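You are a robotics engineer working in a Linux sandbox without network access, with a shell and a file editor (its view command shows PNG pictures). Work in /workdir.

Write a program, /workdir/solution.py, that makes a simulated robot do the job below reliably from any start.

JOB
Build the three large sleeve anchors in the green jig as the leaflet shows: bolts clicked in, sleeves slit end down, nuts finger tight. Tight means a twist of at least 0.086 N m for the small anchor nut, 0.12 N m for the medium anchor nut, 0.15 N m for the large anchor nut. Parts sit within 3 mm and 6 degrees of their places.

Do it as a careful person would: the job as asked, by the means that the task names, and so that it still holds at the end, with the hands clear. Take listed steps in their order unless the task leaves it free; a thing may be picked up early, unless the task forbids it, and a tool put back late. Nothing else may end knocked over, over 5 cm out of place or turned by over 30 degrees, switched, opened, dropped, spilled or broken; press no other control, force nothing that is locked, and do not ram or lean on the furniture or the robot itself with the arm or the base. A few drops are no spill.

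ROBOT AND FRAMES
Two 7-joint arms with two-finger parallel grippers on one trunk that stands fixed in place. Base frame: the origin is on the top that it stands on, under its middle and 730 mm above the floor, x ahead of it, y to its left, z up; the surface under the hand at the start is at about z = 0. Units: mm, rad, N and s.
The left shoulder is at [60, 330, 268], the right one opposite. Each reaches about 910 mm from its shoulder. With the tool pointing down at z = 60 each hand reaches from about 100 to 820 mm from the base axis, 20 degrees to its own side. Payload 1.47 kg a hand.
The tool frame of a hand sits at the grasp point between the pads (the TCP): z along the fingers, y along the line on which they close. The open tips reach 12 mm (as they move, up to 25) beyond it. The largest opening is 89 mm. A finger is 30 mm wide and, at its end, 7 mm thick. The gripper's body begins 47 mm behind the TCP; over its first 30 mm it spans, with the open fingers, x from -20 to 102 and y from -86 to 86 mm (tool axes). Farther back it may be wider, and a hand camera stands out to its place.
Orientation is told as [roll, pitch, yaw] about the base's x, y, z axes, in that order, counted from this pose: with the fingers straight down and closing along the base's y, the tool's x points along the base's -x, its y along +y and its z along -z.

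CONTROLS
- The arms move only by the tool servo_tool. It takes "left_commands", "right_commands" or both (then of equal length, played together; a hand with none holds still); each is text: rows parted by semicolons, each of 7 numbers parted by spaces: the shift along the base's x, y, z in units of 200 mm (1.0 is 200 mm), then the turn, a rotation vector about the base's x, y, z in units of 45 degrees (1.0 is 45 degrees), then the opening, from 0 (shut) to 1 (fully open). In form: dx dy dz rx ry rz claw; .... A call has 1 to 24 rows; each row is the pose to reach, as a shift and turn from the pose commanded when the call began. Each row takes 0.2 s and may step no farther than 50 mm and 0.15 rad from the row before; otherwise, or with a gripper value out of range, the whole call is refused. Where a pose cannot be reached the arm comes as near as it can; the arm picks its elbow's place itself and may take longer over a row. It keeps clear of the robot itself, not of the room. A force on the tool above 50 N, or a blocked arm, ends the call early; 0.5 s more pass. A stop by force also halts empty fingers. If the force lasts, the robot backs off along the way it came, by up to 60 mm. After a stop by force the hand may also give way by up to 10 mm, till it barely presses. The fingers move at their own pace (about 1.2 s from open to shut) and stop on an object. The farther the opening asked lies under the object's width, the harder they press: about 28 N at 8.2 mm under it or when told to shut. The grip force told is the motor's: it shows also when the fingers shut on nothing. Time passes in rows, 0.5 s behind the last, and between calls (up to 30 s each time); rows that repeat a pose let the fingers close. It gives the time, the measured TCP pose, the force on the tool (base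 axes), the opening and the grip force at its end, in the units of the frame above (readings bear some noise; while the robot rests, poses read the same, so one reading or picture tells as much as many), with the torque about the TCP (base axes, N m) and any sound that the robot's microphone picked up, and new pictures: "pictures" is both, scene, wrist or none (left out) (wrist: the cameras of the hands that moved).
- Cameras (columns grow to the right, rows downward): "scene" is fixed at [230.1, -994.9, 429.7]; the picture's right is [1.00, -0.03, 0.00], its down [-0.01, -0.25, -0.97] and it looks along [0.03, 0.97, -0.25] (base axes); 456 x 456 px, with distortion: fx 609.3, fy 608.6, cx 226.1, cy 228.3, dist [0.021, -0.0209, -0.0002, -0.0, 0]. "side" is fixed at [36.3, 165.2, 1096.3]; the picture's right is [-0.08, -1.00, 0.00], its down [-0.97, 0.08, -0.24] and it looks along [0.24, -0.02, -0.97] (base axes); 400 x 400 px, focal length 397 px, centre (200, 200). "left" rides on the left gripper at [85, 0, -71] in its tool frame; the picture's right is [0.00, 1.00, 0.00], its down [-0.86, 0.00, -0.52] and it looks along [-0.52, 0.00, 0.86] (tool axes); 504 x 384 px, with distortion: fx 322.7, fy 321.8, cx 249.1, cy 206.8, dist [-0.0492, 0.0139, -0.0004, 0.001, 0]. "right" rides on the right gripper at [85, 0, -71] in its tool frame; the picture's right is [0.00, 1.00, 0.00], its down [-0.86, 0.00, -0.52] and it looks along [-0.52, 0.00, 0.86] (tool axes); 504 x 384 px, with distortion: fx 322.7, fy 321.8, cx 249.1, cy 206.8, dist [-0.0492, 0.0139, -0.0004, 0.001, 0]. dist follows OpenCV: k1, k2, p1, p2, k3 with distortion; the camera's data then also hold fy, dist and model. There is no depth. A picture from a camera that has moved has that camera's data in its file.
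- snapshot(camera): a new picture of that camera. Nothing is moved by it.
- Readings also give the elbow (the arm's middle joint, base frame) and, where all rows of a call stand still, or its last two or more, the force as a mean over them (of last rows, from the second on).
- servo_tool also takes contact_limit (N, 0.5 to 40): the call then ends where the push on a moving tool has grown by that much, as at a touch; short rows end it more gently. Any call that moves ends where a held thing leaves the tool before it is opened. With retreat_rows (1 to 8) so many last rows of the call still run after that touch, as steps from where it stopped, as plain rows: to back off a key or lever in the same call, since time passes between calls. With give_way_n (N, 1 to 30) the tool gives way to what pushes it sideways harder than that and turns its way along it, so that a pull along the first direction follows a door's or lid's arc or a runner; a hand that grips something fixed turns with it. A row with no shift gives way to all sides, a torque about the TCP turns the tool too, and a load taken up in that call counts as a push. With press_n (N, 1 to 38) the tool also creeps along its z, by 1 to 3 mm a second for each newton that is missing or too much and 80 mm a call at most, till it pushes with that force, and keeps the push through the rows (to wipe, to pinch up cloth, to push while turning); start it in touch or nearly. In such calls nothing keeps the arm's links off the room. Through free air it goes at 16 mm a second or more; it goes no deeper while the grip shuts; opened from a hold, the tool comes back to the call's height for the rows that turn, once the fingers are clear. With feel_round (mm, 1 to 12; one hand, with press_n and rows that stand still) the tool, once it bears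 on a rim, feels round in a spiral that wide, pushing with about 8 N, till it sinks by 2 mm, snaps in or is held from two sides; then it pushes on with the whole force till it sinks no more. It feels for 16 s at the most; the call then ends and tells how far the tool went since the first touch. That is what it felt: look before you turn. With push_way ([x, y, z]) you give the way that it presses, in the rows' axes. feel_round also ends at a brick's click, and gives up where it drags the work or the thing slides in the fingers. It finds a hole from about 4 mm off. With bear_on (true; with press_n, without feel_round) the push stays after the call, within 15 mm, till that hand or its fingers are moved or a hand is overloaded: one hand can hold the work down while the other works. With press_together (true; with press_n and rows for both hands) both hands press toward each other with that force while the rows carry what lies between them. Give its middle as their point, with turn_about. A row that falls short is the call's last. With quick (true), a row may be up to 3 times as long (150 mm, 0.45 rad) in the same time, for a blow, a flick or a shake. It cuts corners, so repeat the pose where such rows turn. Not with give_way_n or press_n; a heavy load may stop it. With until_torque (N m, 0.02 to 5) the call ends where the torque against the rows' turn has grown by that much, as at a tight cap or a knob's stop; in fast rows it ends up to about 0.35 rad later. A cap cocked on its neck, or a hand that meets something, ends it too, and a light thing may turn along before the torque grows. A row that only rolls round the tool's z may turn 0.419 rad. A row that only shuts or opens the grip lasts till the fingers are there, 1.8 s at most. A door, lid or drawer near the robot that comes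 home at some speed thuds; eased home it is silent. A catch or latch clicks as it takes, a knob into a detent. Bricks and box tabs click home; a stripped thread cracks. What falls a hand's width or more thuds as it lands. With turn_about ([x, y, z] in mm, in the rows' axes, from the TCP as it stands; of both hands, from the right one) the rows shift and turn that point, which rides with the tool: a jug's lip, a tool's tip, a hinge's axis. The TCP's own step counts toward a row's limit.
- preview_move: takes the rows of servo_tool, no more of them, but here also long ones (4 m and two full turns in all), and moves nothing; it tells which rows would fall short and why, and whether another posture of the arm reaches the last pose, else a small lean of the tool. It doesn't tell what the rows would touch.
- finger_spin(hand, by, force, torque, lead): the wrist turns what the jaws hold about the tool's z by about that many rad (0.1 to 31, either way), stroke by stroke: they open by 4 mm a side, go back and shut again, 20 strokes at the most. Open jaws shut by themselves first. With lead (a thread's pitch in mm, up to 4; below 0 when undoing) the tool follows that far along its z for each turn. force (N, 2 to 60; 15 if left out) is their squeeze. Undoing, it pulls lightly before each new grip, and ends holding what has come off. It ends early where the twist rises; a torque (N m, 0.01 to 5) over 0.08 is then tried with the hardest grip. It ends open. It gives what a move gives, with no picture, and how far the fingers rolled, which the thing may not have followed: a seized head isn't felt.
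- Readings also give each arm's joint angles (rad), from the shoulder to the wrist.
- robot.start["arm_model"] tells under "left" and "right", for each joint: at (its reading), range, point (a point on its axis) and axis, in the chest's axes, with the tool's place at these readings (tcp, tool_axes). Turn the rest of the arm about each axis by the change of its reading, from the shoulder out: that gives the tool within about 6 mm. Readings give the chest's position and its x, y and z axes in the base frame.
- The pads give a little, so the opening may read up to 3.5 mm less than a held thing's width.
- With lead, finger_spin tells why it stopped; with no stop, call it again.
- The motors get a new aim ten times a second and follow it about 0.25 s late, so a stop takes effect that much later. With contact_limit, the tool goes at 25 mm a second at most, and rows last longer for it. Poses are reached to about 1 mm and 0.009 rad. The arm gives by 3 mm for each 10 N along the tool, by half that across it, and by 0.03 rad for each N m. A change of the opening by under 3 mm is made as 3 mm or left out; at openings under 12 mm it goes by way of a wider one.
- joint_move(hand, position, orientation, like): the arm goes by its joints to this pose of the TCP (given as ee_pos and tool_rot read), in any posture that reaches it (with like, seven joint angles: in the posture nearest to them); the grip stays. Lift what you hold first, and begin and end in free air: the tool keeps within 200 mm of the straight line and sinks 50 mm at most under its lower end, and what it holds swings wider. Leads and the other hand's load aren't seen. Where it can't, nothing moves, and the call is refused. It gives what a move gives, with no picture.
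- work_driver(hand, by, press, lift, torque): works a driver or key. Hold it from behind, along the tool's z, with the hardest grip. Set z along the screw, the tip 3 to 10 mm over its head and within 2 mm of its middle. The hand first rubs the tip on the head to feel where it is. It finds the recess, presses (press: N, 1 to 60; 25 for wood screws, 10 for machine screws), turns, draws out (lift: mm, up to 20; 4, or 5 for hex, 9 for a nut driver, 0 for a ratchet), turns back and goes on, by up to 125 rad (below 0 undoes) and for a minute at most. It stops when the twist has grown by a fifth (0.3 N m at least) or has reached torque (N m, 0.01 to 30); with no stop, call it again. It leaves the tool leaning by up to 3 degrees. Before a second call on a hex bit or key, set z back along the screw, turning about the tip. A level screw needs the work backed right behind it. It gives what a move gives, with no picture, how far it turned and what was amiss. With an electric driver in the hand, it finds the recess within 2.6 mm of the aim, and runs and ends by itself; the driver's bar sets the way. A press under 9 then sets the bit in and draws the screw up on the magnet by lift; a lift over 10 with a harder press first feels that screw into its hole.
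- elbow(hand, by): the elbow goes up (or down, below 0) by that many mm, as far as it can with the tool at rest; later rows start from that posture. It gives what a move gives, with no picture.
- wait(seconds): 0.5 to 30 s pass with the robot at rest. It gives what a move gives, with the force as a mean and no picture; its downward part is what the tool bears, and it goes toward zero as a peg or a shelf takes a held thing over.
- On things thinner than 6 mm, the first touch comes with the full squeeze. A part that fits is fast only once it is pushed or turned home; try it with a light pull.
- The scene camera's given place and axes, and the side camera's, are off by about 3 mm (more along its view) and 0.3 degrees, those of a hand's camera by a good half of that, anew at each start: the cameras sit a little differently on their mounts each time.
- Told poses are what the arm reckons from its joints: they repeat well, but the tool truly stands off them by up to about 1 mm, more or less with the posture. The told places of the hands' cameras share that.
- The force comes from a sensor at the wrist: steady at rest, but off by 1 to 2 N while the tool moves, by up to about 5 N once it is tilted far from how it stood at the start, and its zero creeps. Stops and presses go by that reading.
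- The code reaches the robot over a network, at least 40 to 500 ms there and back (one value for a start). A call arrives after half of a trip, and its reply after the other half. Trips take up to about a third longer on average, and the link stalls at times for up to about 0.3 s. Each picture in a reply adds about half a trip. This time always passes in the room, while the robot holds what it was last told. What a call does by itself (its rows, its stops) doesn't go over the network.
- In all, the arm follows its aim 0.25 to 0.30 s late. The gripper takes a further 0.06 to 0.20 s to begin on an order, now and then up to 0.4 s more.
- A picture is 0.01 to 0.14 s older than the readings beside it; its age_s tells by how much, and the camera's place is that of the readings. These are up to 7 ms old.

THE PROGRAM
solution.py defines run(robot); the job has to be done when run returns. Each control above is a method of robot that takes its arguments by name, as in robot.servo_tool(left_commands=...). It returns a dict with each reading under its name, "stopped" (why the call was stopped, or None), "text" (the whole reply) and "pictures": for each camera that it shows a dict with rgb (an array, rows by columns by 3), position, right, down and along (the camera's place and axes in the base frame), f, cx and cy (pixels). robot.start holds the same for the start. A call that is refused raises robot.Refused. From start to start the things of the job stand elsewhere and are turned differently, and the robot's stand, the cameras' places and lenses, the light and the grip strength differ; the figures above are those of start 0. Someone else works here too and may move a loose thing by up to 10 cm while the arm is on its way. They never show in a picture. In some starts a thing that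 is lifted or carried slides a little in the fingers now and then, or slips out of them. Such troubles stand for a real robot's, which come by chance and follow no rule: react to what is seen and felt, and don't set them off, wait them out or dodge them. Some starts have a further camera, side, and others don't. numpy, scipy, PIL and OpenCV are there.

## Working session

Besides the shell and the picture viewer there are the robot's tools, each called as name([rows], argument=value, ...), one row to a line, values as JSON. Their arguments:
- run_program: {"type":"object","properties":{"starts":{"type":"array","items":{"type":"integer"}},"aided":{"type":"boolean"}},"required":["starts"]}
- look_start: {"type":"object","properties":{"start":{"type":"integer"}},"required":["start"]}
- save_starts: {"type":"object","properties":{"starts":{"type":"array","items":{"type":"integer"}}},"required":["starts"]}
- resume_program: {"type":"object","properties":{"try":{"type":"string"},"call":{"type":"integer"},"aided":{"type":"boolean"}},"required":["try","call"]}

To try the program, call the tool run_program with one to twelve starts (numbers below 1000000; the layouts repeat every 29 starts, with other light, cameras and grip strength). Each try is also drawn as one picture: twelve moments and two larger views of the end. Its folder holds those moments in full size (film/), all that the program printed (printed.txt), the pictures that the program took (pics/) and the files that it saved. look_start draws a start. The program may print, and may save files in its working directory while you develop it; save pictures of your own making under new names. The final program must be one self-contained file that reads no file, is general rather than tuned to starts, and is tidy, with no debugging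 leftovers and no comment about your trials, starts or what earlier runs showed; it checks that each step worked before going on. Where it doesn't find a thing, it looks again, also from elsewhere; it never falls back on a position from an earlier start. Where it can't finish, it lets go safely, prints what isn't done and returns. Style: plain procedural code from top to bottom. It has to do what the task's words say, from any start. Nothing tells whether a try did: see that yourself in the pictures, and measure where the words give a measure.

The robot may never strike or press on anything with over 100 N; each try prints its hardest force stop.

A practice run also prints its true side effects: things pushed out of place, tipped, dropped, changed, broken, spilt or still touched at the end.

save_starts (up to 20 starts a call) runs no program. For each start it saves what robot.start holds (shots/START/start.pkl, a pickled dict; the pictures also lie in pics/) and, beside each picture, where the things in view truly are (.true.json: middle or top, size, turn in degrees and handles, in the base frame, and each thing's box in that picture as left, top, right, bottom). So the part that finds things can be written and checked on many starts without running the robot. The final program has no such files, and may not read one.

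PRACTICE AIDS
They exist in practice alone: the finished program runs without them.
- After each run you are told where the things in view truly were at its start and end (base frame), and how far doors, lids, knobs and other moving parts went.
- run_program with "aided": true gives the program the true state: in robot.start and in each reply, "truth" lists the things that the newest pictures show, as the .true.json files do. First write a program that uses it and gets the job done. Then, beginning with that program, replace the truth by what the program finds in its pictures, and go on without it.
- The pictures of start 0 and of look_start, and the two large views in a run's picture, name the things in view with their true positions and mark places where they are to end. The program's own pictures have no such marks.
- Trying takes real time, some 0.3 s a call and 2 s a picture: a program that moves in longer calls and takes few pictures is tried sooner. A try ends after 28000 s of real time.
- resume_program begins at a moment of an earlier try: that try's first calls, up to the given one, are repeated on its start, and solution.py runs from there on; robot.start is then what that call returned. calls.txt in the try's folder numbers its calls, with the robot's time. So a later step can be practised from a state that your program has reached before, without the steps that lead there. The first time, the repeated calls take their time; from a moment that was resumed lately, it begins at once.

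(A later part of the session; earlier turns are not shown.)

```bash
cd /workdir && cat p/01*.py p/02*.py p/03*.py
```

```text
"""Build three sleeve anchors in the green jig: bolts, then sleeves, washers and nuts.

Things are found by matching their outlines to the edges in the hand cameras' pictures.
A thing is a dict with its name, its shape, the middle of its foot (p) and its axes (R).
Units are mm, rad and N, in the base frame.
"""
from itertools import product

import cv2
import numpy as np
from scipy.optimize import least_squares
from scipy.spatial.transform import Rotation

HANDS = ("left", "right")
KINDS = ("bolt", "sleeve", "washer", "nut")
SIZES = ("large", "medium", "small")
FIXTURES = ("stand", "shoulder", "room", "leaflet")
UP = np.array([0.0, 0.0, 1.0])
FINGERS_DOWN = np.diag([-1.0, 1.0, -1.0])
FULL_OPENING = 89.0
SIDE = {"left": 1, "right": -1}
SHOULDER = {"left": np.array([60.0, 330.0, 268.0]), "right": np.array([60.0, -330.0, 268.0])}

THREAD = {"small": 12.0, "medium": 16.0, "large": 20.0}
PITCH = {"small": 1.75, "medium": 2.0, "large": 2.5}
CONE = {"small": 17.0, "medium": 21.0, "large": 26.0}
WIDTH = {"bolt": THREAD,
         "sleeve": {"small": 16.0, "medium": 20.0, "large": 25.0},
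         "washer": {"small": 24.0, "medium": 30.0, "large": 37.0},
         "nut": {"small": 19.0, "medium": 24.0, "large": 30.0}}
HEIGHT = {"bolt": {"small": 90.0, "medium": 105.0, "large": 120.0},
          "sleeve": {"small": 58.0, "medium": 70.0, "large": 82.0},
          "washer": {"small": 3.0, "medium": 3.0, "large": 3.0},
          "nut": {"small": 10.0, "medium": 13.0, "large": 16.0}}
SEAT_PLACE = {"small": 85.0, "medium": 0.0, "large": -85.0}
SEAT_WIDTH = {"small": 33.5, "medium": 37.5, "large": 43.0}
ROW_PLACE = {"small": 1, "medium": -1, "large": 0}
ROW_STEP = {"bolt": 55.0, "washer": 66.0}
ROW_SIDE = 35.0
PLATE_TOP, SEAT_TOP, BOARD_TOP, RACK_TOP = 14.0, 30.0, 9.0, 29.0
SURE = {"bolt": 0.55, "sleeve": 0.6, "washer": 0.75, "nut": 0.68}
LIKELY = {"bolt": 0.35, "sleeve": 0.35, "washer": 0.45, "nut": 0.4}
CLOSE = {"bolt": 0.3, "sleeve": 0.4, "washer": 0.45, "nut": 0.4}
TWIST = {"small": 0.15, "medium": 0.2, "large": 0.25}
SEATED = 0.5
CONE_HEIGHT = 18.0
SPARE = 14.0
ATTEMPTS = 16
MOST_STRETCH = 660.0
PITCHES = (0, 0.15, -0.15, 0.3, -0.3, 0.5, -0.5, 0.65, -0.65, 0.78, -0.78, 1.1, -1.1, 1.57, -1.57, 2.35, -2.35)
SWEEPS = ((300.0, 270.0, 0.0, 0.0), (260.0, 250.0, 70.0, 0.4), (340.0, 300.0, 35.0, -0.4), (220.0, 330.0, -35.0, 0.8))

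state = {}


# ---------------------------------------------------------------- geometry

def turn(vector):
    return Rotation.from_rotvec(vector).as_matrix()


def turn_vector(matrix):
    return Rotation.from_matrix(matrix).as_rotvec()


def wrap(angle, middle=0.0):
    return (angle - middle + np.pi) % (2 * np.pi) - np.pi + middle


def heading(vector):
    return np.arctan2(vector[1], vector[0])


def level(angle):
    """The level unit vector with this heading."""
    return np.array([np.cos(angle), np.sin(angle), 0.0])


def swing_between(a, b):
    """The shortest turn that takes the unit vector a to b."""
    axis = np.cross(a, b)
    return axis / max(np.linalg.norm(axis), 1e-9) * np.arctan2(np.linalg.norm(axis), a @ b)


def angle_between(a, b):
    return np.arccos(np.clip(a @ b, -1, 1))


def attitude(yaw, lean=(0, 0, 0)):
    """The axes of a tool that points down at this yaw and is then leant."""
    return turn(lean) @ turn(yaw * UP) @ FINGERS_DOWN


def yaw_and_lean(R):
    lean = swing_between(-UP, R[:, 2])
    return heading((turn(-lean) @ R @ FINGERS_DOWN)[:, 0]), lean


def box(x0, x1, y0, y1, z0, z1):
    return "prism", np.array([[x0, y0], [x1, y0], [x1, y1], [x0, y1]], float), z0, z1


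def rod(x, y, width, z0, z1, bore=0.0):
    return "round", np.array([x, y, width / 2, width / 2, bore / 2]), z0, z1


def part_shape(kind, size):
    """Solids in the part's own frame; z runs from its foot to its top."""
    width, height, thread = WIDTH[kind][size], HEIGHT[kind][size], THREAD[size]
    if kind == "bolt":
        cone = "round", np.array([0, 0, CONE[size] / 2, width / 2 + 1.5, 0]), 0.0, CONE_HEIGHT
        return [cone, ("round", np.array([0, 0, 0.49 * width, 0.45 * width, 0]), CONE_HEIGHT, height)]
    if kind == "nut":
        corners = np.array([level(a)[:2] for a in np.radians(np.arange(30, 390, 60))]) * width / np.sqrt(3)
        return [("prism", corners, 0.03 * width, height - 0.03 * width), rod(0, 0, 0, 0, height, thread + 0.6)]
    return [rod(0, 0, width, 0, height, thread + 1)]


def jig_shape():
    return [box(-32, 32, -120, 120, 0, PLATE_TOP)] + [
        rod(0, SEAT_PLACE[size], SEAT_WIDTH[size], PLATE_TOP, SEAT_TOP, CONE[size] + 4) for size in SIZES]


def board_shape(kind):
    """The board that holds the bolts in a rack, or the one that holds the washers on pegs."""
    places = [(ROW_PLACE[size] * ROW_STEP[kind], THREAD[size]) for size in SIZES]
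    if kind == "washer":
        return [box(-105, 105, -70, 70, 0, BOARD_TOP)] + [rod(x, ROW_SIDE, width, 20, 22) for x, width in places]
    return [box(-95, 95, -70, 70, 0, BOARD_TOP), box(-79, 79, 13, 57, BOARD_TOP, RACK_TOP)] + [
        rod(x, -ROW_SIDE, width - 3, BOARD_TOP, RACK_TOP) for x, width in places]


def make_thing(name, shape, p=(0, 0, 0), yaw=0.0):
    return {"name": name, "shape": shape, "p": np.array(p, float), "R": turn(yaw * UP)}


def make_part(kind, size, p=(0, 0, 0), yaw=0.0):
    return dict(make_thing(f"{size} {kind}", part_shape(kind, size), p, yaw), kind=kind, size=size,
                width=WIDTH[kind][size], height=HEIGHT[kind][size])


def middle(thing):
    return thing["p"] + thing["R"][:, 2] * thing.get("height", 0) / 2


def in_frame(thing, p, R):
    """The thing as seen from a frame with this origin and these axes."""
    return dict(thing, p=(thing["p"] - p) @ R, R=R.T @ thing["R"])


def out_of_frame(thing, p, R):
    return dict(thing, p=p + R @ thing["p"], R=R @ thing["R"])


def segment(a, b, spacing):
    """Points along a straight edge, with the edge's direction at each."""
    length = np.linalg.norm(b - a)
    count = int(np.clip(length / spacing, 2, 24))
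    along = (np.arange(count)[:, None] + 0.5) / count
    return np.hstack([a + (b - a) * along, np.tile((b - a) / length, (count, 1))])


def prism_edges(corners, z0, z1, eye):
    edges = []
    sides = np.roll(corners, -1, 0) - corners
    facing = sides[:, 1] * (eye[0] - corners[:, 0]) > sides[:, 0] * (eye[1] - corners[:, 1])
    for i, (corner, side) in enumerate(zip(corners, sides)):
        for z, open_end in ((z0, eye[2] < z0), (z1, eye[2] > z1)):
            if open_end or facing[i]:
                edges.append(segment(np.append(corner, z), np.append(corner + side, z), 2.5))
        if facing[i] != facing[i - 1]:
            edges.append(segment(np.append(corner, z0), np.append(corner, z1), 4.0))
    return edges


def round_edges(numbers, z0, z1, eye):
    x, y, r0, r1, bore = numbers
    angles = np.arange(28) * np.pi / 14
    out = np.stack([np.cos(angles), np.sin(angles), 0 * angles], 1)
    around = np.cross(UP, out)
    sight = eye[:2] - (x, y)
    edges = []
    for z, other, radius, open_end in ((z0, z1, r0, eye[2] < z0), (z1, z0, r1, eye[2] > z1)):
        if radius:
            rim = np.hstack([(x, y, z) + radius * out, around])
            edges.append(rim[open_end | (out[:, :2] @ sight > radius)])
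        if bore:
            rim = np.hstack([(x, y, z) + bore * out, around])
            through = bore * out[:, :2] + (sight - bore * out[:, :2]) * (other - z) / (eye[2] - z + 1e-9)
            edges.append(rim[open_end | (np.hypot(*through.T) < bore) & (abs(eye[2] - z) > z1 - z0)])
    if r0 and np.hypot(*sight) > 1.5 * r0:
        for sign in (-1, 1):
            side = level(heading(sight) + sign * np.arccos(r1 / np.hypot(*sight)))
            edges.append(segment((x, y, z0) + r0 * side, (x, y, z1) + r1 * side, 4.0))
    return edges


def outline(thing, eye):
    """Points on the edges that a camera at eye sees of a thing, and the edges' directions."""
    p, R = thing["p"], thing["R"]
    eye, edges = (eye - p) @ R, []
    for form, numbers, z0, z1 in thing["shape"]:
        edges += (prism_edges if form == "prism" else round_edges)(numbers, z0, z1, eye)
    edges = np.vstack(edges)
    if thing.get("kind") == "bolt":
        edges = edges[(abs(edges[:, 2] - CONE_HEIGHT) > 0.1) | (edges[:, :2] @ eye[:2] > 0) & (np.hypot(*edges[:, :2].T) > thing["width"] / 2)]
    edges = edges[edges[:, 2] >= thing.get("hidden_below", -1e9)]
    return p + edges[:, :3] @ R.T, edges[:, 3:] @ R.T


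def distance_to(thing, points):
    """How far points lie outside a thing (below 0 inside it)."""
    local = (points - thing["p"]) @ thing["R"]
    nearest = np.full(local.shape[:-1], np.inf)
    for form, numbers, z0, z1 in thing["shape"]:
        if form == "prism":
            sides = np.roll(numbers, -1, 0) - numbers
            normals = sides[:, ::-1] * (1, -1) / np.hypot(*sides.T)[:, None]
            across = (local[..., :2] @ normals.T - (numbers * normals).sum(1)).max(-1)
        else:
            across = np.hypot(local[..., 0] - numbers[0], local[..., 1] - numbers[1]) - numbers[2]
        along = np.maximum(z0 - local[..., 2], local[..., 2] - z1)
        outside = np.hypot(np.maximum(across, 0), np.maximum(along, 0))
        nearest = np.minimum(nearest, outside + np.minimum(np.maximum(across, along), 0))
    return nearest


def leaflet_at(p, yaw):
    """The leaflet's sloping face; p is the middle of its foot."""
    leaflet = make_thing("leaflet", [box(-210, 210, 0, 305, -2, 0)], p, yaw)
    return dict(leaflet, R=leaflet["R"] @ turn([np.radians(60), 0, 0]))


def tip_reach(opening):
    """How far the fingertips stand beyond the tool's centre point."""
    return np.interp(opening, [0, 8, 22, 36, 53, 89], [24.5, 25.2, 25.4, 24.6, 22.5, 12.8])


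# ---------------------------------------------------------------- the arms

def act(control, **arguments):
    """Call a control and keep its readings."""
    state["reply"] = getattr(state["robot"], control)(**arguments)
    state["clicked"] |= any(line.startswith("heard") and ("snap" in line or "click" in line)
                            for line in state["reply"]["text"].splitlines())
    return state["reply"]


def reading(hand, name):
    return np.array(state["reply"][f"{hand}_{name}"], float)


def tool_pose(hand):
    return reading(hand, "ee_pos"), Rotation.from_euler("xyz", reading(hand, "tool_rot")).as_matrix() @ FINGERS_DOWN


def opening_of(hand):
    return float(reading(hand, "grip_width"))


def rows_for(hand, poses):
    p0, R0 = tool_pose(hand)
    claw = state["opening"][hand] / FULL_OPENING
    rows = [[*(p - p0) / 200, *turn_vector(R @ R0.T) / (np.pi / 4), claw] for p, R in poses]
    return {f"{hand}_commands": "; ".join(" ".join(f"{value:.5f}" for value in row) for row in rows)}


def straight(start, end, step=44.0):
    (p0, R0), (p1, R1) = start, end
    twist = turn_vector(R1 @ R0.T)
    count = int(np.ceil(max(np.linalg.norm(p1 - p0) / step, np.linalg.norm(twist) / 0.12, 1)))
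    return [(p0 + (p1 - p0) * k / count, turn(twist * k / count) @ R0) for k in range(1, count + 1)]


def go_straight(hand, p, R=None, step=44.0, **options):
    """Move the tool along a line; tell whether it arrived without a stop."""
    start = tool_pose(hand)
    poses = straight(start, (p, start[1] if R is None else R), step)
    for first in range(0, len(poses), 24):
        batch = poses[first:first + 24]
        if act("servo_tool", **rows_for(hand, batch), **options)["stopped"]:
            return False
        if np.linalg.norm(tool_pose(hand)[0] - batch[-1][0]) > 12:
            return False
    return True


def set_opening(hand, opening):
    """Open or shut the fingers, and tell the width that they came to."""
    state["opening"][hand] = float(np.clip(opening, 0, FULL_OPENING))
    act("servo_tool", **rows_for(hand, [tool_pose(hand)]))
    return opening_of(hand)


def arm_pose(hand, joints):
    """The tool's place and axes at these joint angles, and each joint's place and axis."""
    model = state["arms"][hand]
    R, shift, points, axes = np.eye(3), state["chest"], [], []
    turns = turn(np.array(model["axis"]) * (joints - model["at"])[:, None])
    for joint_turn, point, axis in zip(turns, model["point"], model["axis"]):
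        points.append(R @ point + shift)
        axes.append(R @ axis)
        R = R @ joint_turn
        shift = points[-1] - R @ point
    return R @ model["tcp"] + shift, R @ np.transpose(model["tool_axes"]), np.array(points), np.array(axes)


def posture(hand, p, R):
    """Joint angles for this pose of the tool with the elbow straight up, or None if it is out of reach."""
    wrist = p - 247 * R[:, 2] - SHOULDER[hand]
    roll = wrap(yaw_and_lean(R)[0] - heading(wrist) - np.pi)
    if np.linalg.norm(wrist) > 720 or np.hypot(*wrist[:2]) < 110:
        return None
    joints = np.array([-SIDE[hand] * heading(wrist), 0, 0, 1.9, 0, 1.3, SIDE[hand] * roll])
    used = [0, 1, 3, 4, 5, 6]
    low, high = np.transpose(state["arms"][hand]["range"])
    for _ in range(20):
        at, axes_at, points, axes = arm_pose(hand, joints)
        error = np.append(p - at, 300 * turn_vector(R @ axes_at.T))
        if np.linalg.norm(error) < 0.5:
            spare = np.array([0.1, 0.05, 0.1, 0.02, 0.1, 0.1, 0.15])
            return joints if np.all((low + spare < joints) & (joints < high - spare)) and joints[3] > 0.45 else None
        rates = np.hstack([np.cross(axes, at - points), 300 * axes])[used].T
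        step = np.linalg.solve(rates.T @ rates + 30 * np.eye(6), rates.T @ error)
        joints[used] += step * min(1, 0.5 / abs(step).max())
    return None


def go_by_joints(hand, p, R, joints, splits=3):
    """Go to a pose by the joints; where the arm finds no way, lead it there by halves."""
    orientation = Rotation.from_matrix(R @ FINGERS_DOWN).as_euler("xyz")
    try:
        reply = act("joint_move", hand=hand, position=p.tolist(), orientation=orientation.tolist(), like=joints.tolist())
    except state["robot"].Refused:
        half = (reading(hand, "joint angles") + joints) / 2
        stops = ((*arm_pose(hand, half)[:2], half), (p, R, joints))
        return splits > 0 and all(go_by_joints(hand, *stop, splits - 1) for stop in stops)
    return not reply["stopped"] and np.linalg.norm(tool_pose(hand)[0] - p) < 5


# ---------------------------------------------------------------- keeping clear

def finger_boxes(opening):
    """Boxes round the fingers and their links, in the tool frame."""
    gap, tip = opening / 2, tip_reach(opening)
    steps = ((15, 7.5, tip - 22, tip), (15, 14, tip - 48, tip - 22), (18, 41, -77, tip - 48))
    return [box(-half, half, *sorted((side * gap, side * (gap + thick))), z0, z1)
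            for half, thick, z0, z1 in steps for side in (-1, 1)]


def skin(solid, spacing):
    """Points all over a box."""
    _, corners, z0, z1 = solid
    low, high = np.append(corners[0], z0), np.append(corners[2], z1)
    lines = [np.linspace(a, b, int((b - a) / spacing) + 2) for a, b in zip(low, high)]
    points = np.stack(np.meshgrid(*lines), -1).reshape(-1, 3)
    return points[((points == low) | (points == high)).any(1)]


def hand_points(opening, held=None):
    """Points on the hand, its camera, the wrist and what it holds, in the tool frame."""
    fingers = finger_boxes(opening)
    body = [box(-26, 26, -45, 45, -80, -45), box(-58, 38, -52, 52, -160, -78), box(-48, 48, -48, 48, -290, -160),
            box(64, 106, -20, 20, -100, -55), box(35, 85, -10, 10, -150, -90)]
    points = [skin(solid, spacing) for solid, spacing in zip(fingers + body, [8] * 4 + [11] * 4 + [24, 11, 16])]
    if held:
        half = held["width"] / 2
        points.append(held["p"] + skin(box(-half, half, -half, half, 0, held["height"]), 15) @ held["R"].T)
    return np.vstack(points)


def stand():
    """The robot's mast and the feet of its arms."""
    mast = [rod(0, 0, 104, 0, 90), box(-100, 72, -32, 32, 80, 110), box(-100, 18, -20, 20, 100, 700)]
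    return make_thing("stand", mast + [rod(60, y, width, 0, top) for y in (330, -330) for width, top in ((128, 12), (96, 300))])


def surroundings(hand):
    """What a hand has to keep clear of: the robot itself, the room and all known things."""
    side = -SIDE[hand]
    other_shoulder = make_thing("shoulder", [box(-30, 125, *sorted((side * 205, side * 385)), 200, 560), rod(60, side * 330, 135, 0, 200)])
    return [stand(), other_shoulder, state["room"], *state["things"].values()]


def room_round(jig_y):
    """The walls at the bench's left end and back, and the other job at its right end."""
    return make_thing("room", [box(-900, 900, jig_y + 600, 2000, 0, 2000), box(730, 2000, -2000, 2000, 0, 2000),
                               box(200, 900, -2000, jig_y - 660, 0, 280)])


def gaps(points, things):
    """How near these points come to each of the things."""
    return np.array([distance_to(thing, points).min() for thing in things])


def elbow_is_free(hand, joints):
    points = arm_pose(hand, joints)[2]
    leaflet = [thing for thing in state["things"].values() if thing["name"] == "leaflet"]
    return gaps(points[3:4], [state["room"]])[0] > 110 and gaps(points[4:7], [state["room"], *leaflet]).min() > 65


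def usable_posture(hand, p, R):
    joints = posture(hand, p, R)
    return joints if joints is not None and elbow_is_free(hand, joints) else None


def travel(hand, p, R):
    """Take the tool through free air to this pose, going up and over things where that is needed."""
    things, points = surroundings(hand), hand_points(opening_of(hand), state["held"])
    goal = usable_posture(hand, p, R)
    if goal is None:
        return False
    start = (*tool_pose(hand), reading(hand, "joint angles"))

    def room_at(joints):
        at, axes = arm_pose(hand, joints)[:2]
        body = at + points @ axes.T
        return np.append(gaps(body, things), body[:, 2].min() - 80)

    wanted = np.minimum(18, np.minimum(room_at(start[2]), room_at(goal)) - 3)

    def is_free(a, b):
        steps = np.linspace(a[2], b[2], int(abs(a[2] - b[2]).max() / 0.15 + np.linalg.norm(a[0] - b[0]) / 30) + 3)[1:-1]
        return all((room_at(joints) >= wanted).all() and elbow_is_free(hand, joints) for joints in steps)

    def ways_out(end):
        ways = [(0, [])]
        for rise in (40, 100, 180, 280):
            for pull in (0, 0.4):
                raised = end[0] + rise * UP + pull * (SHOULDER[hand] + (330, 0, 0) - end[0]) * (1, 1, 0)
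                joints = usable_posture(hand, raised, end[1])
                if joints is not None and is_free(end, (raised, end[1], joints)):
                    ways.append((rise + 150 * pull, [(raised, end[1], joints)]))
        return ways

    end = (p, R, goal)
    if is_free(start, end):
        return go_by_joints(hand, *end)
    ups, downs = ways_out(start), ways_out(end)
    for _, up, down in sorted(((a + b, up, down) for a, up in ups for b, down in downs), key=lambda way: way[0]):
        if is_free((up or [start])[0], (down or [end])[0]):
            return all(go_by_joints(hand, *stop) for stop in up + down + [end])
    return False


def park(hand):
    """Hold a hand high over its own shoulder's side, clear of the work and of the other arm."""
    return travel(hand, SHOULDER[hand] + (400, 0, 450), attitude(np.pi, (0, -1, 0)))


def take_turn(hand):
    """Only one arm works at a time."""
    if state["active"] not in (None, hand) and not park(state["active"]):
        raise RuntimeError(f"the {state['active']} arm cannot get out of the way")
    state["active"] = hand
```

```bash
cd /workdir && cat p/04*.py p/05*.py p/06*.py
```

```text
# ---------------------------------------------------------------- pictures

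def edge_field(rgb, blur):
    """Per pixel: how clearly an edge of brightness or colour runs there, as a vector at twice its normal's angle."""
    red, green, blue = cv2.split(np.log(rgb.astype(np.float32) + 20))
    image = cv2.GaussianBlur(cv2.merge([(red + green + blue) / 3, 2.5 * (red - blue), 2.5 * (green - (red + blue) / 2)]), (0, 0), blur)
    gx, gy = cv2.Sobel(image, -1, 1, 0), cv2.Sobel(image, -1, 0, 1)
    xx, yy, xy = (cv2.transform(a * b, np.ones((1, 3))) for a, b in ((gx, gx), (gy, gy), (gx, gy)))
    energy = xx + yy
    scale = (energy + cv2.GaussianBlur(energy, (0, 0), 2 * blur + 1)) / 2 + 0.008 / blur ** 2
    return np.dstack([(xx - yy) / scale, 2 * xy / scale])


def project(view, points):
    local = (points - view["eye"]) @ view["axes"].T
    return view["centre"] + view["focal"] * local[..., :2] / np.maximum(local[..., 2:], 1.0)


def pick(image, pixels):
    """The image's values at these pixels; 0 outside it."""
    pixels = np.clip(pixels, -10, 2000).astype(np.float32)
    return cv2.remap(image, pixels.reshape(-1, pixels.shape[-2], 2), None, cv2.INTER_LINEAR)


def apply_mount(view, mount):
    """Set where the camera stood, given the error of its mount (shift and turn, camera axes)."""
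    view["eye"] = view["told_eye"] + mount[:3] @ view["told_axes"]
    view["axes"] = turn(mount[3:]) @ view["told_axes"]
    return view


def make_view(picture, hand, tool, opening):
    focal = np.array([picture["f"], picture.get("fy", picture["f"])])
    centre = np.array([picture["cx"], picture["cy"]])
    lens = np.array([[focal[0], 0, centre[0]], [0, focal[1], centre[1]], [0, 0, 1]])
    size = picture["rgb"].shape[1::-1]
    maps = cv2.initUndistortRectifyMap(lens, np.array(picture.get("dist", np.zeros(5)), float), None, lens, size, cv2.CV_32FC1)
    view = {"hand": hand, "tool": tool, "focal": focal, "centre": centre, "told_eye": np.array(picture["position"], float),
            "told_axes": np.array([picture[key] for key in ("right", "down", "along")], float),
            "rgb": cv2.remap(picture["rgb"], *maps, cv2.INTER_CUBIC, borderMode=cv2.BORDER_REPLICATE)}
    apply_mount(view, state["mount"][hand])
    fingers = np.zeros(size[::-1], np.uint8)
    for _, corners, z0, z1 in finger_boxes(opening):
        points = tool[0] + np.array([[*corner, z] for corner in corners for z in (z0, z1)]) @ tool[1].T
        cv2.fillConvexPoly(fingers, cv2.convexHull(project(view, points).astype(np.int32)), 1)
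    free = cv2.remap(np.ones(size[::-1], np.uint8), *maps, cv2.INTER_NEAREST) > fingers
    view["free"] = cv2.erode(free.astype(np.float32), np.ones((7, 7)), borderValue=0)
    view["rest"] = np.ones_like(view["free"])
    view["edges"] = [edge_field(view["rgb"], blur) for blur in (2.0, 0.8)]
    return view


def look(hand):
    picture = state["robot"].snapshot(camera=hand)["pictures"][hand]
    return make_view(picture, hand, tool_pose(hand), opening_of(hand))


def only(view, rest):
    """The view with its edges rubbed out where rest is 0."""
    return dict(view, rest=rest, edges=[field * rest[..., None] for field in view["edges"]])


def near_green(view):
    red, green, blue = cv2.split(cv2.blur(view["rgb"], (3, 3)) / np.median(view["rgb"], (0, 1)))
    plate = cv2.erode((green > 1.25 * red) * (green > 1.1 * blue) * np.float32(1), np.ones((2, 2)))
    return only(view, cv2.dilate(cv2.morphologyEx(plate, cv2.MORPH_CLOSE, np.ones((45, 45))), np.ones((11, 11))))


def without(view, things):
    """The view with the edges of these known things rubbed out."""
    rest = np.ones_like(view["free"])
    for thing in things:
        for solid in thing["shape"]:
            points, directions = outline(dict(thing, shape=[solid]), view["eye"])
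            if len(points) == 0 or ((points - view["eye"]) @ view["axes"][2]).min() < 20:
                continue
            if "kind" in thing or solid[0] == "round":
                cv2.fillConvexPoly(rest, cv2.convexHull(project(view, points).astype(np.int32)), 0)
            else:
                ends = project(view, np.stack([points - 5 * directions, points + 5 * directions], 1))
                cv2.polylines(rest, list(np.round(ends).astype(np.int32)), False, 0)
    return only(view, cv2.erode(rest, np.ones((4, 4))))


def match(thing, views, moves, fine=True, masked=True):
    """How well a thing's outline meets the views' edges after each move (shift, turn about its middle)."""
    pivot = middle(thing)
    turns = turn(moves[:, 3:])
    total, count, full = np.zeros(len(moves)), np.zeros(len(moves)), 1
    for view in views:
        points, directions = outline(thing, view["eye"])
        moved = (points - pivot) @ turns.transpose(0, 2, 1) + (pivot + moves[:, None, :3])
        pixels = project(view, moved)
        along = project(view, moved + directions @ turns.transpose(0, 2, 1)) - pixels
        u, v = along[..., 0], along[..., 1]
        field = pick(view["edges"][fine], pixels)
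        seen = pick(view["free"], pixels) if masked else np.ones_like(u)
        total += (seen * (field[..., 0] * (v * v - u * u) - 2 * field[..., 1] * u * v) / (u * u + v * v + 1e-9)).sum(1)
        count += seen.sum(1)
        full = len(points)
    return total / np.maximum(count, 0.7 * full)


def moved_by(thing, move):
    pivot, R = middle(thing), turn(move[3:])
    return dict(thing, p=pivot + move[:3] + R @ (thing["p"] - pivot), R=R @ thing["R"])


def best_shift(thing, views, reach):
    """The thing at the best of all places within this reach on the level."""
    steps = np.arange(-reach, reach + 0.1, 1.0)
    moves = np.array([[x, y, 0, 0, 0, 0] for x in steps for y in steps])
    return moved_by(thing, moves[match(thing, views, moves).argmax()])


def showing(views, point, most=6, radius=0.0):
    """The nearest views that show a point, or some of a level circle round it."""
    ring = point + radius * np.array([level(angle) for angle in range(6)])
    clear = [view for view in views if pick(view["free"], project(view, ring)).mean() > 0.4]
    return sorted(clear, key=lambda view: np.linalg.norm(view["eye"] - point))[:most]


def fit(thing, views, freedoms, rounds=12, masked=True):
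    """Move a thing within its freedoms (rows of likely shift and turn) till its outline matches best."""
    freedoms = np.array([row for row in freedoms if np.any(row)])
    random = np.random.default_rng(0)
    spread, offset = np.eye(len(freedoms)), np.zeros(len(freedoms))
    for step in range(rounds):
        tries = random.standard_normal((40 * len(freedoms), len(freedoms))) @ spread.T
        scores = match(thing, views, tries @ freedoms, step >= rounds // 4, masked)
        best = tries[np.argsort(0.004 * ((offset + tries) ** 2).sum(1) - scores)[:len(tries) // 8]]
        thing = moved_by(thing, best.mean(0) @ freedoms)
        offset += best.mean(0)
        scatter = 0.7 * np.cov(best.T) + 0.15 * np.outer(best.mean(0), best.mean(0)) + 0.15 * spread @ spread.T
        spread = np.linalg.cholesky(scatter)
    return dict(thing, score=match(thing, views, np.zeros((1, 6)), True, masked)[0])


# ---------------------------------------------------------------- finding things

def top_view(views, area, z, grain):
    """The edges of all views, laid on the level plane at height z. Edges at that height add up."""
    x, y = np.meshgrid(np.arange(area[0], area[1], grain), np.arange(area[2], area[3], grain))
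    points = np.dstack([x, y, np.full_like(x, z)]).astype(np.float32)
    total, weights = np.zeros((*x.shape, 2), np.float32), np.full(x.shape, 1e-3, np.float32)
    for view in views:
        rough = points[::8, ::8]
        rows, columns = np.nonzero(pick(view["free"], project(view, rough)) * (abs(rough - view["eye"]).max(-1) < 700))
        if len(rows):
            window = np.s_[max(rows.min() - 1, 0) * 8:rows.max() * 8 + 8, max(columns.min() - 1, 0) * 8:columns.max() * 8 + 8]
            pixels = project(view, points[window])
            weight = pick(view["free"], pixels) * (300 / np.linalg.norm(points[window] - view["eye"], axis=-1)) ** 3
            total[window] += (weight * pick(view["rest"], pixels))[..., None] * edge_field(pick(view["rgb"], pixels), 1.0)
            weights[window] += weight
    return total / (weights + 0.2)[..., None]


def candidates(rests, views, area, grain, most, planes):
    """The likeliest places in an area for a thing in one of these rests (a thing at the origin, its edges' height)."""
    found = []
    for thing, z in rests:
        key = 2.0 * round(z / 2)
        if key not in planes:
            planes[key] = top_view(views, area, key, grain)
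        points, directions = outline(thing, np.array([0.0, 0.0, 1e5]))
        near = abs(points[:, 2] - z) < 3 + 0.3 * thing.get("width", 0)
        cells, normals = np.round(points[near, :2] / grain).astype(int), 2 * heading(directions[near].T) + np.pi
        half = abs(cells).max()
        scores = 0
        for channel, value in enumerate((np.cos(normals), np.sin(normals))):
            kernel = np.zeros((2 * half + 1, 2 * half + 1), np.float32)
            np.add.at(kernel, (cells[:, 1] + half, cells[:, 0] + half), value / near.sum())
            scores += cv2.filter2D(planes[key][..., channel], -1, kernel, borderType=cv2.BORDER_CONSTANT)
        rows, columns = np.nonzero((scores >= cv2.dilate(scores, np.ones((9, 9)))) & (scores > 0.1))
        for i in np.argsort(-scores[rows, columns])[:most]:
            shift = np.array([area[0] + columns[i] * grain, area[2] + rows[i] * grain, 0])
            found.append(dict(thing, p=thing["p"] + shift, score=scores[rows[i], columns[i]]))
    kept = []
    for thing in sorted(found, key=lambda thing: -thing["score"]):
        if sum(np.linalg.norm(middle(thing) - middle(other)) < 12 for other in kept) < 2:
            kept.append(thing)
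    return kept[:most]


def find_jig(views):
    views = [near_green(view) for view in views]
    rests = [(make_thing("jig", jig_shape(), yaw=np.radians(yaw)), SEAT_TOP) for yaw in range(-8, 9, 2)]
    guesses = candidates(rests, views, (150, 450, -450, 600), 2.0, 6, {})
    guesses += [dict(guess, R=turn(np.pi * UP) @ guess["R"]) for guess in guesses]
    fits = [fit(guess, views, np.diag([3, 3, 0, 0, 0, 0.02])) for guess in guesses]
    return max(fits, key=lambda jig: jig["score"], default={"score": 0.0})


def seat_place(jig, size):
    return jig["p"] + jig["R"] @ (0, SEAT_PLACE[size], 0)


def seat_sightings(views, jig):
    """Where in each view the seats show, if the jig lies about as given."""
    sightings = []
    for view in views:
        for size in SIZES:
            shape = [rod(0, 0, SEAT_WIDTH[size], PLATE_TOP - SEAT_TOP, 0)]
            seat = make_thing("seat", shape, seat_place(jig, size) + SEAT_TOP * UP)
            rim = seat["p"] + 24 * np.array([level(angle) for angle in np.arange(8) * np.pi / 4])
            if pick(view["free"], project(view, rim)).min() > 0.5 and np.linalg.norm(view["eye"] - seat["p"]) < 450:
                seat = fit(best_shift(seat, [view], 12), [view], np.diag([1, 1, 0, 0, 0, 0]))
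                if seat["score"] > 0.95:
                    sightings.append((jig, view, size, project(view, seat["p"])))
    return sightings


def calibrate(hand, views, jig):
    """Find the error of a camera's mount, and the jig as this arm reckons it, from views of the seats."""
    sightings = max((seat_sightings(views, way) for way in (jig, dict(jig, R=turn(np.pi * UP) @ jig["R"]))), key=len)
    if len(sightings) < 4:
        return False
    jig = sightings[0][0]

    def unpack(x):
        return x[:6] * (1, 1, 1, 1e-3, 1e-3, 1e-3), dict(jig, p=jig["p"] + x[6:9], R=turn(x[9] * 1e-3 * UP) @ jig["R"])

    def errors(x):
        mount, moved = unpack(x)
        misses = [project(apply_mount(view, mount), seat_place(moved, size) + SEAT_TOP * UP) - pixel
                  for _, view, size, pixel in sightings]
        return np.concatenate([np.ravel(misses) / 0.3, x / (2, 2, 3, 4, 4, 4, 20, 20, 0.7, 50)])

    state["mount"][hand], state["jig"][hand] = unpack(least_squares(errors, np.zeros(10), loss="soft_l1").x)
    for view in views:
        apply_mount(view, state["mount"][hand])
    return True


def find_leaflet(views, jig):
    rests = [(leaflet_at((0, 0, 0), np.radians(yaw)), 0.0) for yaw in range(-120, -59, 2)]
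    guesses = candidates(rests, views, (350, 620, jig["p"][1] - 500, jig["p"][1] + 500), 2.0, 4, {})
    fits = []
    for guess in guesses:
        along, back = guess["R"][:, 0], np.cross(UP, guess["R"][:, 0])
        slides = np.array([[*(along * u + back * v), 0, 0, 0] for u in range(-120, 121, 4) for v in range(-12, 13, 3)])
        guess = moved_by(guess, slides[match(guess, views, slides, fine=False).argmax()])
        fits.append(fit(guess, views, np.diag([3, 3, 0, 0, 0, 0.02])))
    return max(fits, key=lambda thing: thing["score"], default=None)


def find_board(kind, views, area):
    board = make_thing(f"{kind} board", board_shape(kind))
    rests = [(dict(board, R=turn(np.radians(yaw) * UP)), BOARD_TOP) for yaw in range(0, 180, 3)]
    guesses = candidates(rests, views, area, 2.0, 4, {})
    guesses += [dict(guess, R=turn(np.pi * UP) @ guess["R"]) for guess in guesses]
    return [fit(guess, showing(views, guess["p"], 6, 60), np.diag([2, 2, 0, 0, 0, 0.02])) for guess in guesses]


def with_axis(part, axis, centre, spin=0.0):
    """The part with its axis along this direction and its middle at this point."""
    return dict(part, R=turn(swing_between(UP, axis)) @ turn(spin * UP), p=np.array(centre, float) - axis * part["height"] / 2)


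def resting_ways(part, odd):
    """How a part may rest, each with the height of its clearest edges: upright, or else lying or propped on an edge."""
    width, height = part["width"], part["height"]
    spins = np.radians([0, 15, 30, 45]) if part["kind"] == "nut" else [0.0]
    if not odd:
        return [[(with_axis(part, UP, (0, 0, z + height / 2), spin), z + height) for spin in spins] for z in (0, BOARD_TOP)]
    if part["kind"] in ("nut", "washer"):
        z = height / 2 + 0.22 * width
        axes = [turn(0.45 * level(angle)) @ UP for angle in np.arange(8) * np.pi / 4]
        return [[(with_axis(part, axis, (0, 0, z), spin), z + height / 2) for axis in axes for spin in spins[::2]]]
    return [[(with_axis(part, level(angle), (0, 0, z + width / 2)), z + width / 2) for angle in np.radians(range(0, 180, 8))]
            for z in (0, 12)]


def stored_part(kind, size, board):
    """Where a bolt or washer is kept on its board."""
    place = (ROW_PLACE[size] * ROW_STEP[kind], ROW_SIDE, BOARD_TOP if kind == "bolt" else 17.0)
    return dict(make_part(kind, size, board["p"] + board["R"] @ place), hidden_below=25.0 if kind == "bolt" else -1.0)


def fit_upright(part, views, shift=2.0):
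    views = showing(views, middle(part), 6, part["width"] / 2)
    return fit(part, views, np.diag([shift, shift, 0.3, 0, 0, 0.2 * (part["kind"] == "nut")]))


def fit_freely(part, views, shift=2.0, tilt=0.15):
    views = showing(views, middle(part), 6, part["width"] / 2)
    spin = [0, 0, 0, *part["R"][:, 2] * 0.2 * (part["kind"] == "nut")]
    tilts = [[0, 0, 0, *part["R"][:, k] * tilt * min(1, 30 / part["height"])] for k in (0, 1)]
    return fit(part, views, [*np.diag([shift, shift, shift, 0, 0, 0]), spin, *tilts], 16)


def fit_thoroughly(part, views):
    """Fit a part that rests in some odd way, from several first guesses round its pose."""
    guesses = [part]
    for k in (0, 1):
        for sign in (-1, 1):
            guesses.append(moved_by(part, np.append(np.zeros(3), sign * part["R"][:, k] * min(0.35, 12 / part["height"]))))
    if part["kind"] == "nut":
        guesses += [moved_by(guess, np.append(np.zeros(3), guess["R"][:, 2] * np.pi / 6)) for guess in guesses]
    if part["kind"] == "bolt":
        guesses += [moved_by(guess, np.append(np.zeros(3), guess["R"][:, 0] * np.pi)) for guess in guesses]
    best = max((fit_freely(guess, views, 3.0) for guess in guesses), key=lambda guess: guess["score"])
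    return fit_freely(best, views, 1.0, 0.07)


def could_be_there(part, others):
    """A part cannot share its place with another thing, nor lie under the leaflet."""
    core = part["p"] + np.outer(np.linspace(0.3, 0.9, 5), part["R"][:, 2] * part["height"])
    for other in others:
        if other["name"] == "leaflet":
            u, _, out = (core.mean(0) - other["p"]) @ other["R"]
            if abs(u) < 210 and out < 0:
                return False
        elif "hidden_below" not in part or "board" not in other["name"]:
            if distance_to(other, core).min() < (0.3 * part["width"] if "kind" in other else -1):
                return False
    return core[:, 2].min() > -2


def accept(fits, least):
    """Take the best fits as found, each part and each place once."""
    things = state["things"]
    for part in sorted(fits, key=lambda part: least[part["kind"]] - part["score"]):
        if part["name"] not in things and part["score"] > least[part["kind"]] and could_be_there(part, [stand(), *things.values()]):
            things[part["name"]] = part


def take_stock(views):
    """Find the boards and all parts that are not built in yet."""
    things, jig_y = state["things"], state["things"]["jig"]["p"][1]
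    area = (-80, 640, jig_y - 580, jig_y + 600)
    for kind, least in (("bolt", 0.5), ("washer", 0.72)):
        board = max(find_board(kind, views, area), key=lambda board: board["score"], default={"score": 0.0})
        if board["score"] > least:
            things[board["name"]] = board
    loose = [make_part(kind, size) for kind in KINDS for size in SIZES if f"{size} {kind}" not in state["built"]]
    for part in loose:
        things.pop(part["name"], None)
    accept([fit_upright(stored_part(part["kind"], part["size"], things[part["kind"] + " board"]), views, 1.0)
            for part in loose if part["kind"] + " board" in things], {"bolt": 0.35, "washer": 0.6})
    for odd, least in ((False, SURE), (True, LIKELY)):
        unexplained, planes, fits = [without(view, things.values()) for view in views], {}, []
        for part in loose:
            if part["name"] not in things:
                ways = resting_ways(part, False) + (resting_ways(part, True) if odd else [])
                guesses = [guess for rests in ways for guess in candidates(rests, unexplained, area, 1.5, 4, planes)]
                tried = [(fit_freely if odd else fit_upright)(guess, unexplained) for guess in guesses]
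                tried = sorted((guess for guess in tried if could_be_there(guess, [stand(), *things.values()])), key=lambda guess: -guess["score"])
                fits += [fit_thoroughly(guess, unexplained) for guess in tried[:3]] if odd else tried
        accept(fits, least)


# ---------------------------------------------------------------- looking round

def look_from(hand, p, yaw):
    """A view from a pose with the fingers down, in a list; none if the hand cannot get there."""
    for change in (0, 0.3, -0.3):
        if usable_posture(hand, p, attitude(yaw + change)) is not None:
            take_turn(hand)
            return [look(hand)] if travel(hand, p, attitude(yaw + change)) else []
    return []


def locate_jig():
    """Lift both hands clear of the bench, then look down from either side till the jig shows."""
    views = []
    for hand in HANDS:
        state["opening"][hand] = FULL_OPENING
        p = tool_pose(hand)[0]
        go_straight(hand, p + max(400 - p[2], 0) * UP)
    for x, y, slant in ((310, 330, 0), (330, 250, 0.5), (330, 150, -0.5)):
        for hand in HANDS:
            views += look_from(hand, np.array([x, SIDE[hand] * y, 420.0]), slant - SIDE[hand] * np.pi / 2)
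        jig = find_jig(views)
        if jig["score"] > 0.45:
            return jig
    raise RuntimeError("the jig is not to be seen")


def learn_camera(hand, jig):
    """Look at the jig from four sides, which shows how this hand's camera sits."""
    spot = min((jig["p"] + shift * jig["R"][:, 1] for shift in range(-200, 201, 10)),
               key=lambda p: np.linalg.norm(p - jig["p"]) + 10 * max(np.hypot(*(p - SHOULDER[hand])[:2]) - 610, 0))
    outward = heading(spot - SHOULDER[hand])
    views = []
    for roll, z in ((2.35, 165), (0.8, 200), (-0.8, 165), (-2.35, 200)):
        views += look_from(hand, spot + z * UP, outward + np.pi + roll)
    return views


def sweep_bench(hand, jig, x, z, shift, slant):
    """Views along this hand's side of the bench, looking one way and then the other."""
    stations = [y for y in jig["p"][1] + shift + np.arange(-420, 421, 140) if (y >= 0) == (hand == "left")]
    stations = stations[::SIDE[hand]]
    views = []
    for yaw, places in ((-np.pi / 2, stations), (np.pi / 2, stations[::-1])):
        for y in places:
            views += look_from(hand, np.array([x, y, z]), yaw + slant)
    return views


def begin(robot):
    state.clear()
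    state.update(robot=robot, reply=robot.start, arms=robot.start["arm_model"], chest=np.array(robot.start["chest position"]),
                 opening={}, mount={hand: np.zeros(6) for hand in HANDS}, jig={}, things={}, built=set(),
                 room=room_round(600), active=None, held=None, surveys=0, failed=[], tried=[], clicked=False)
```

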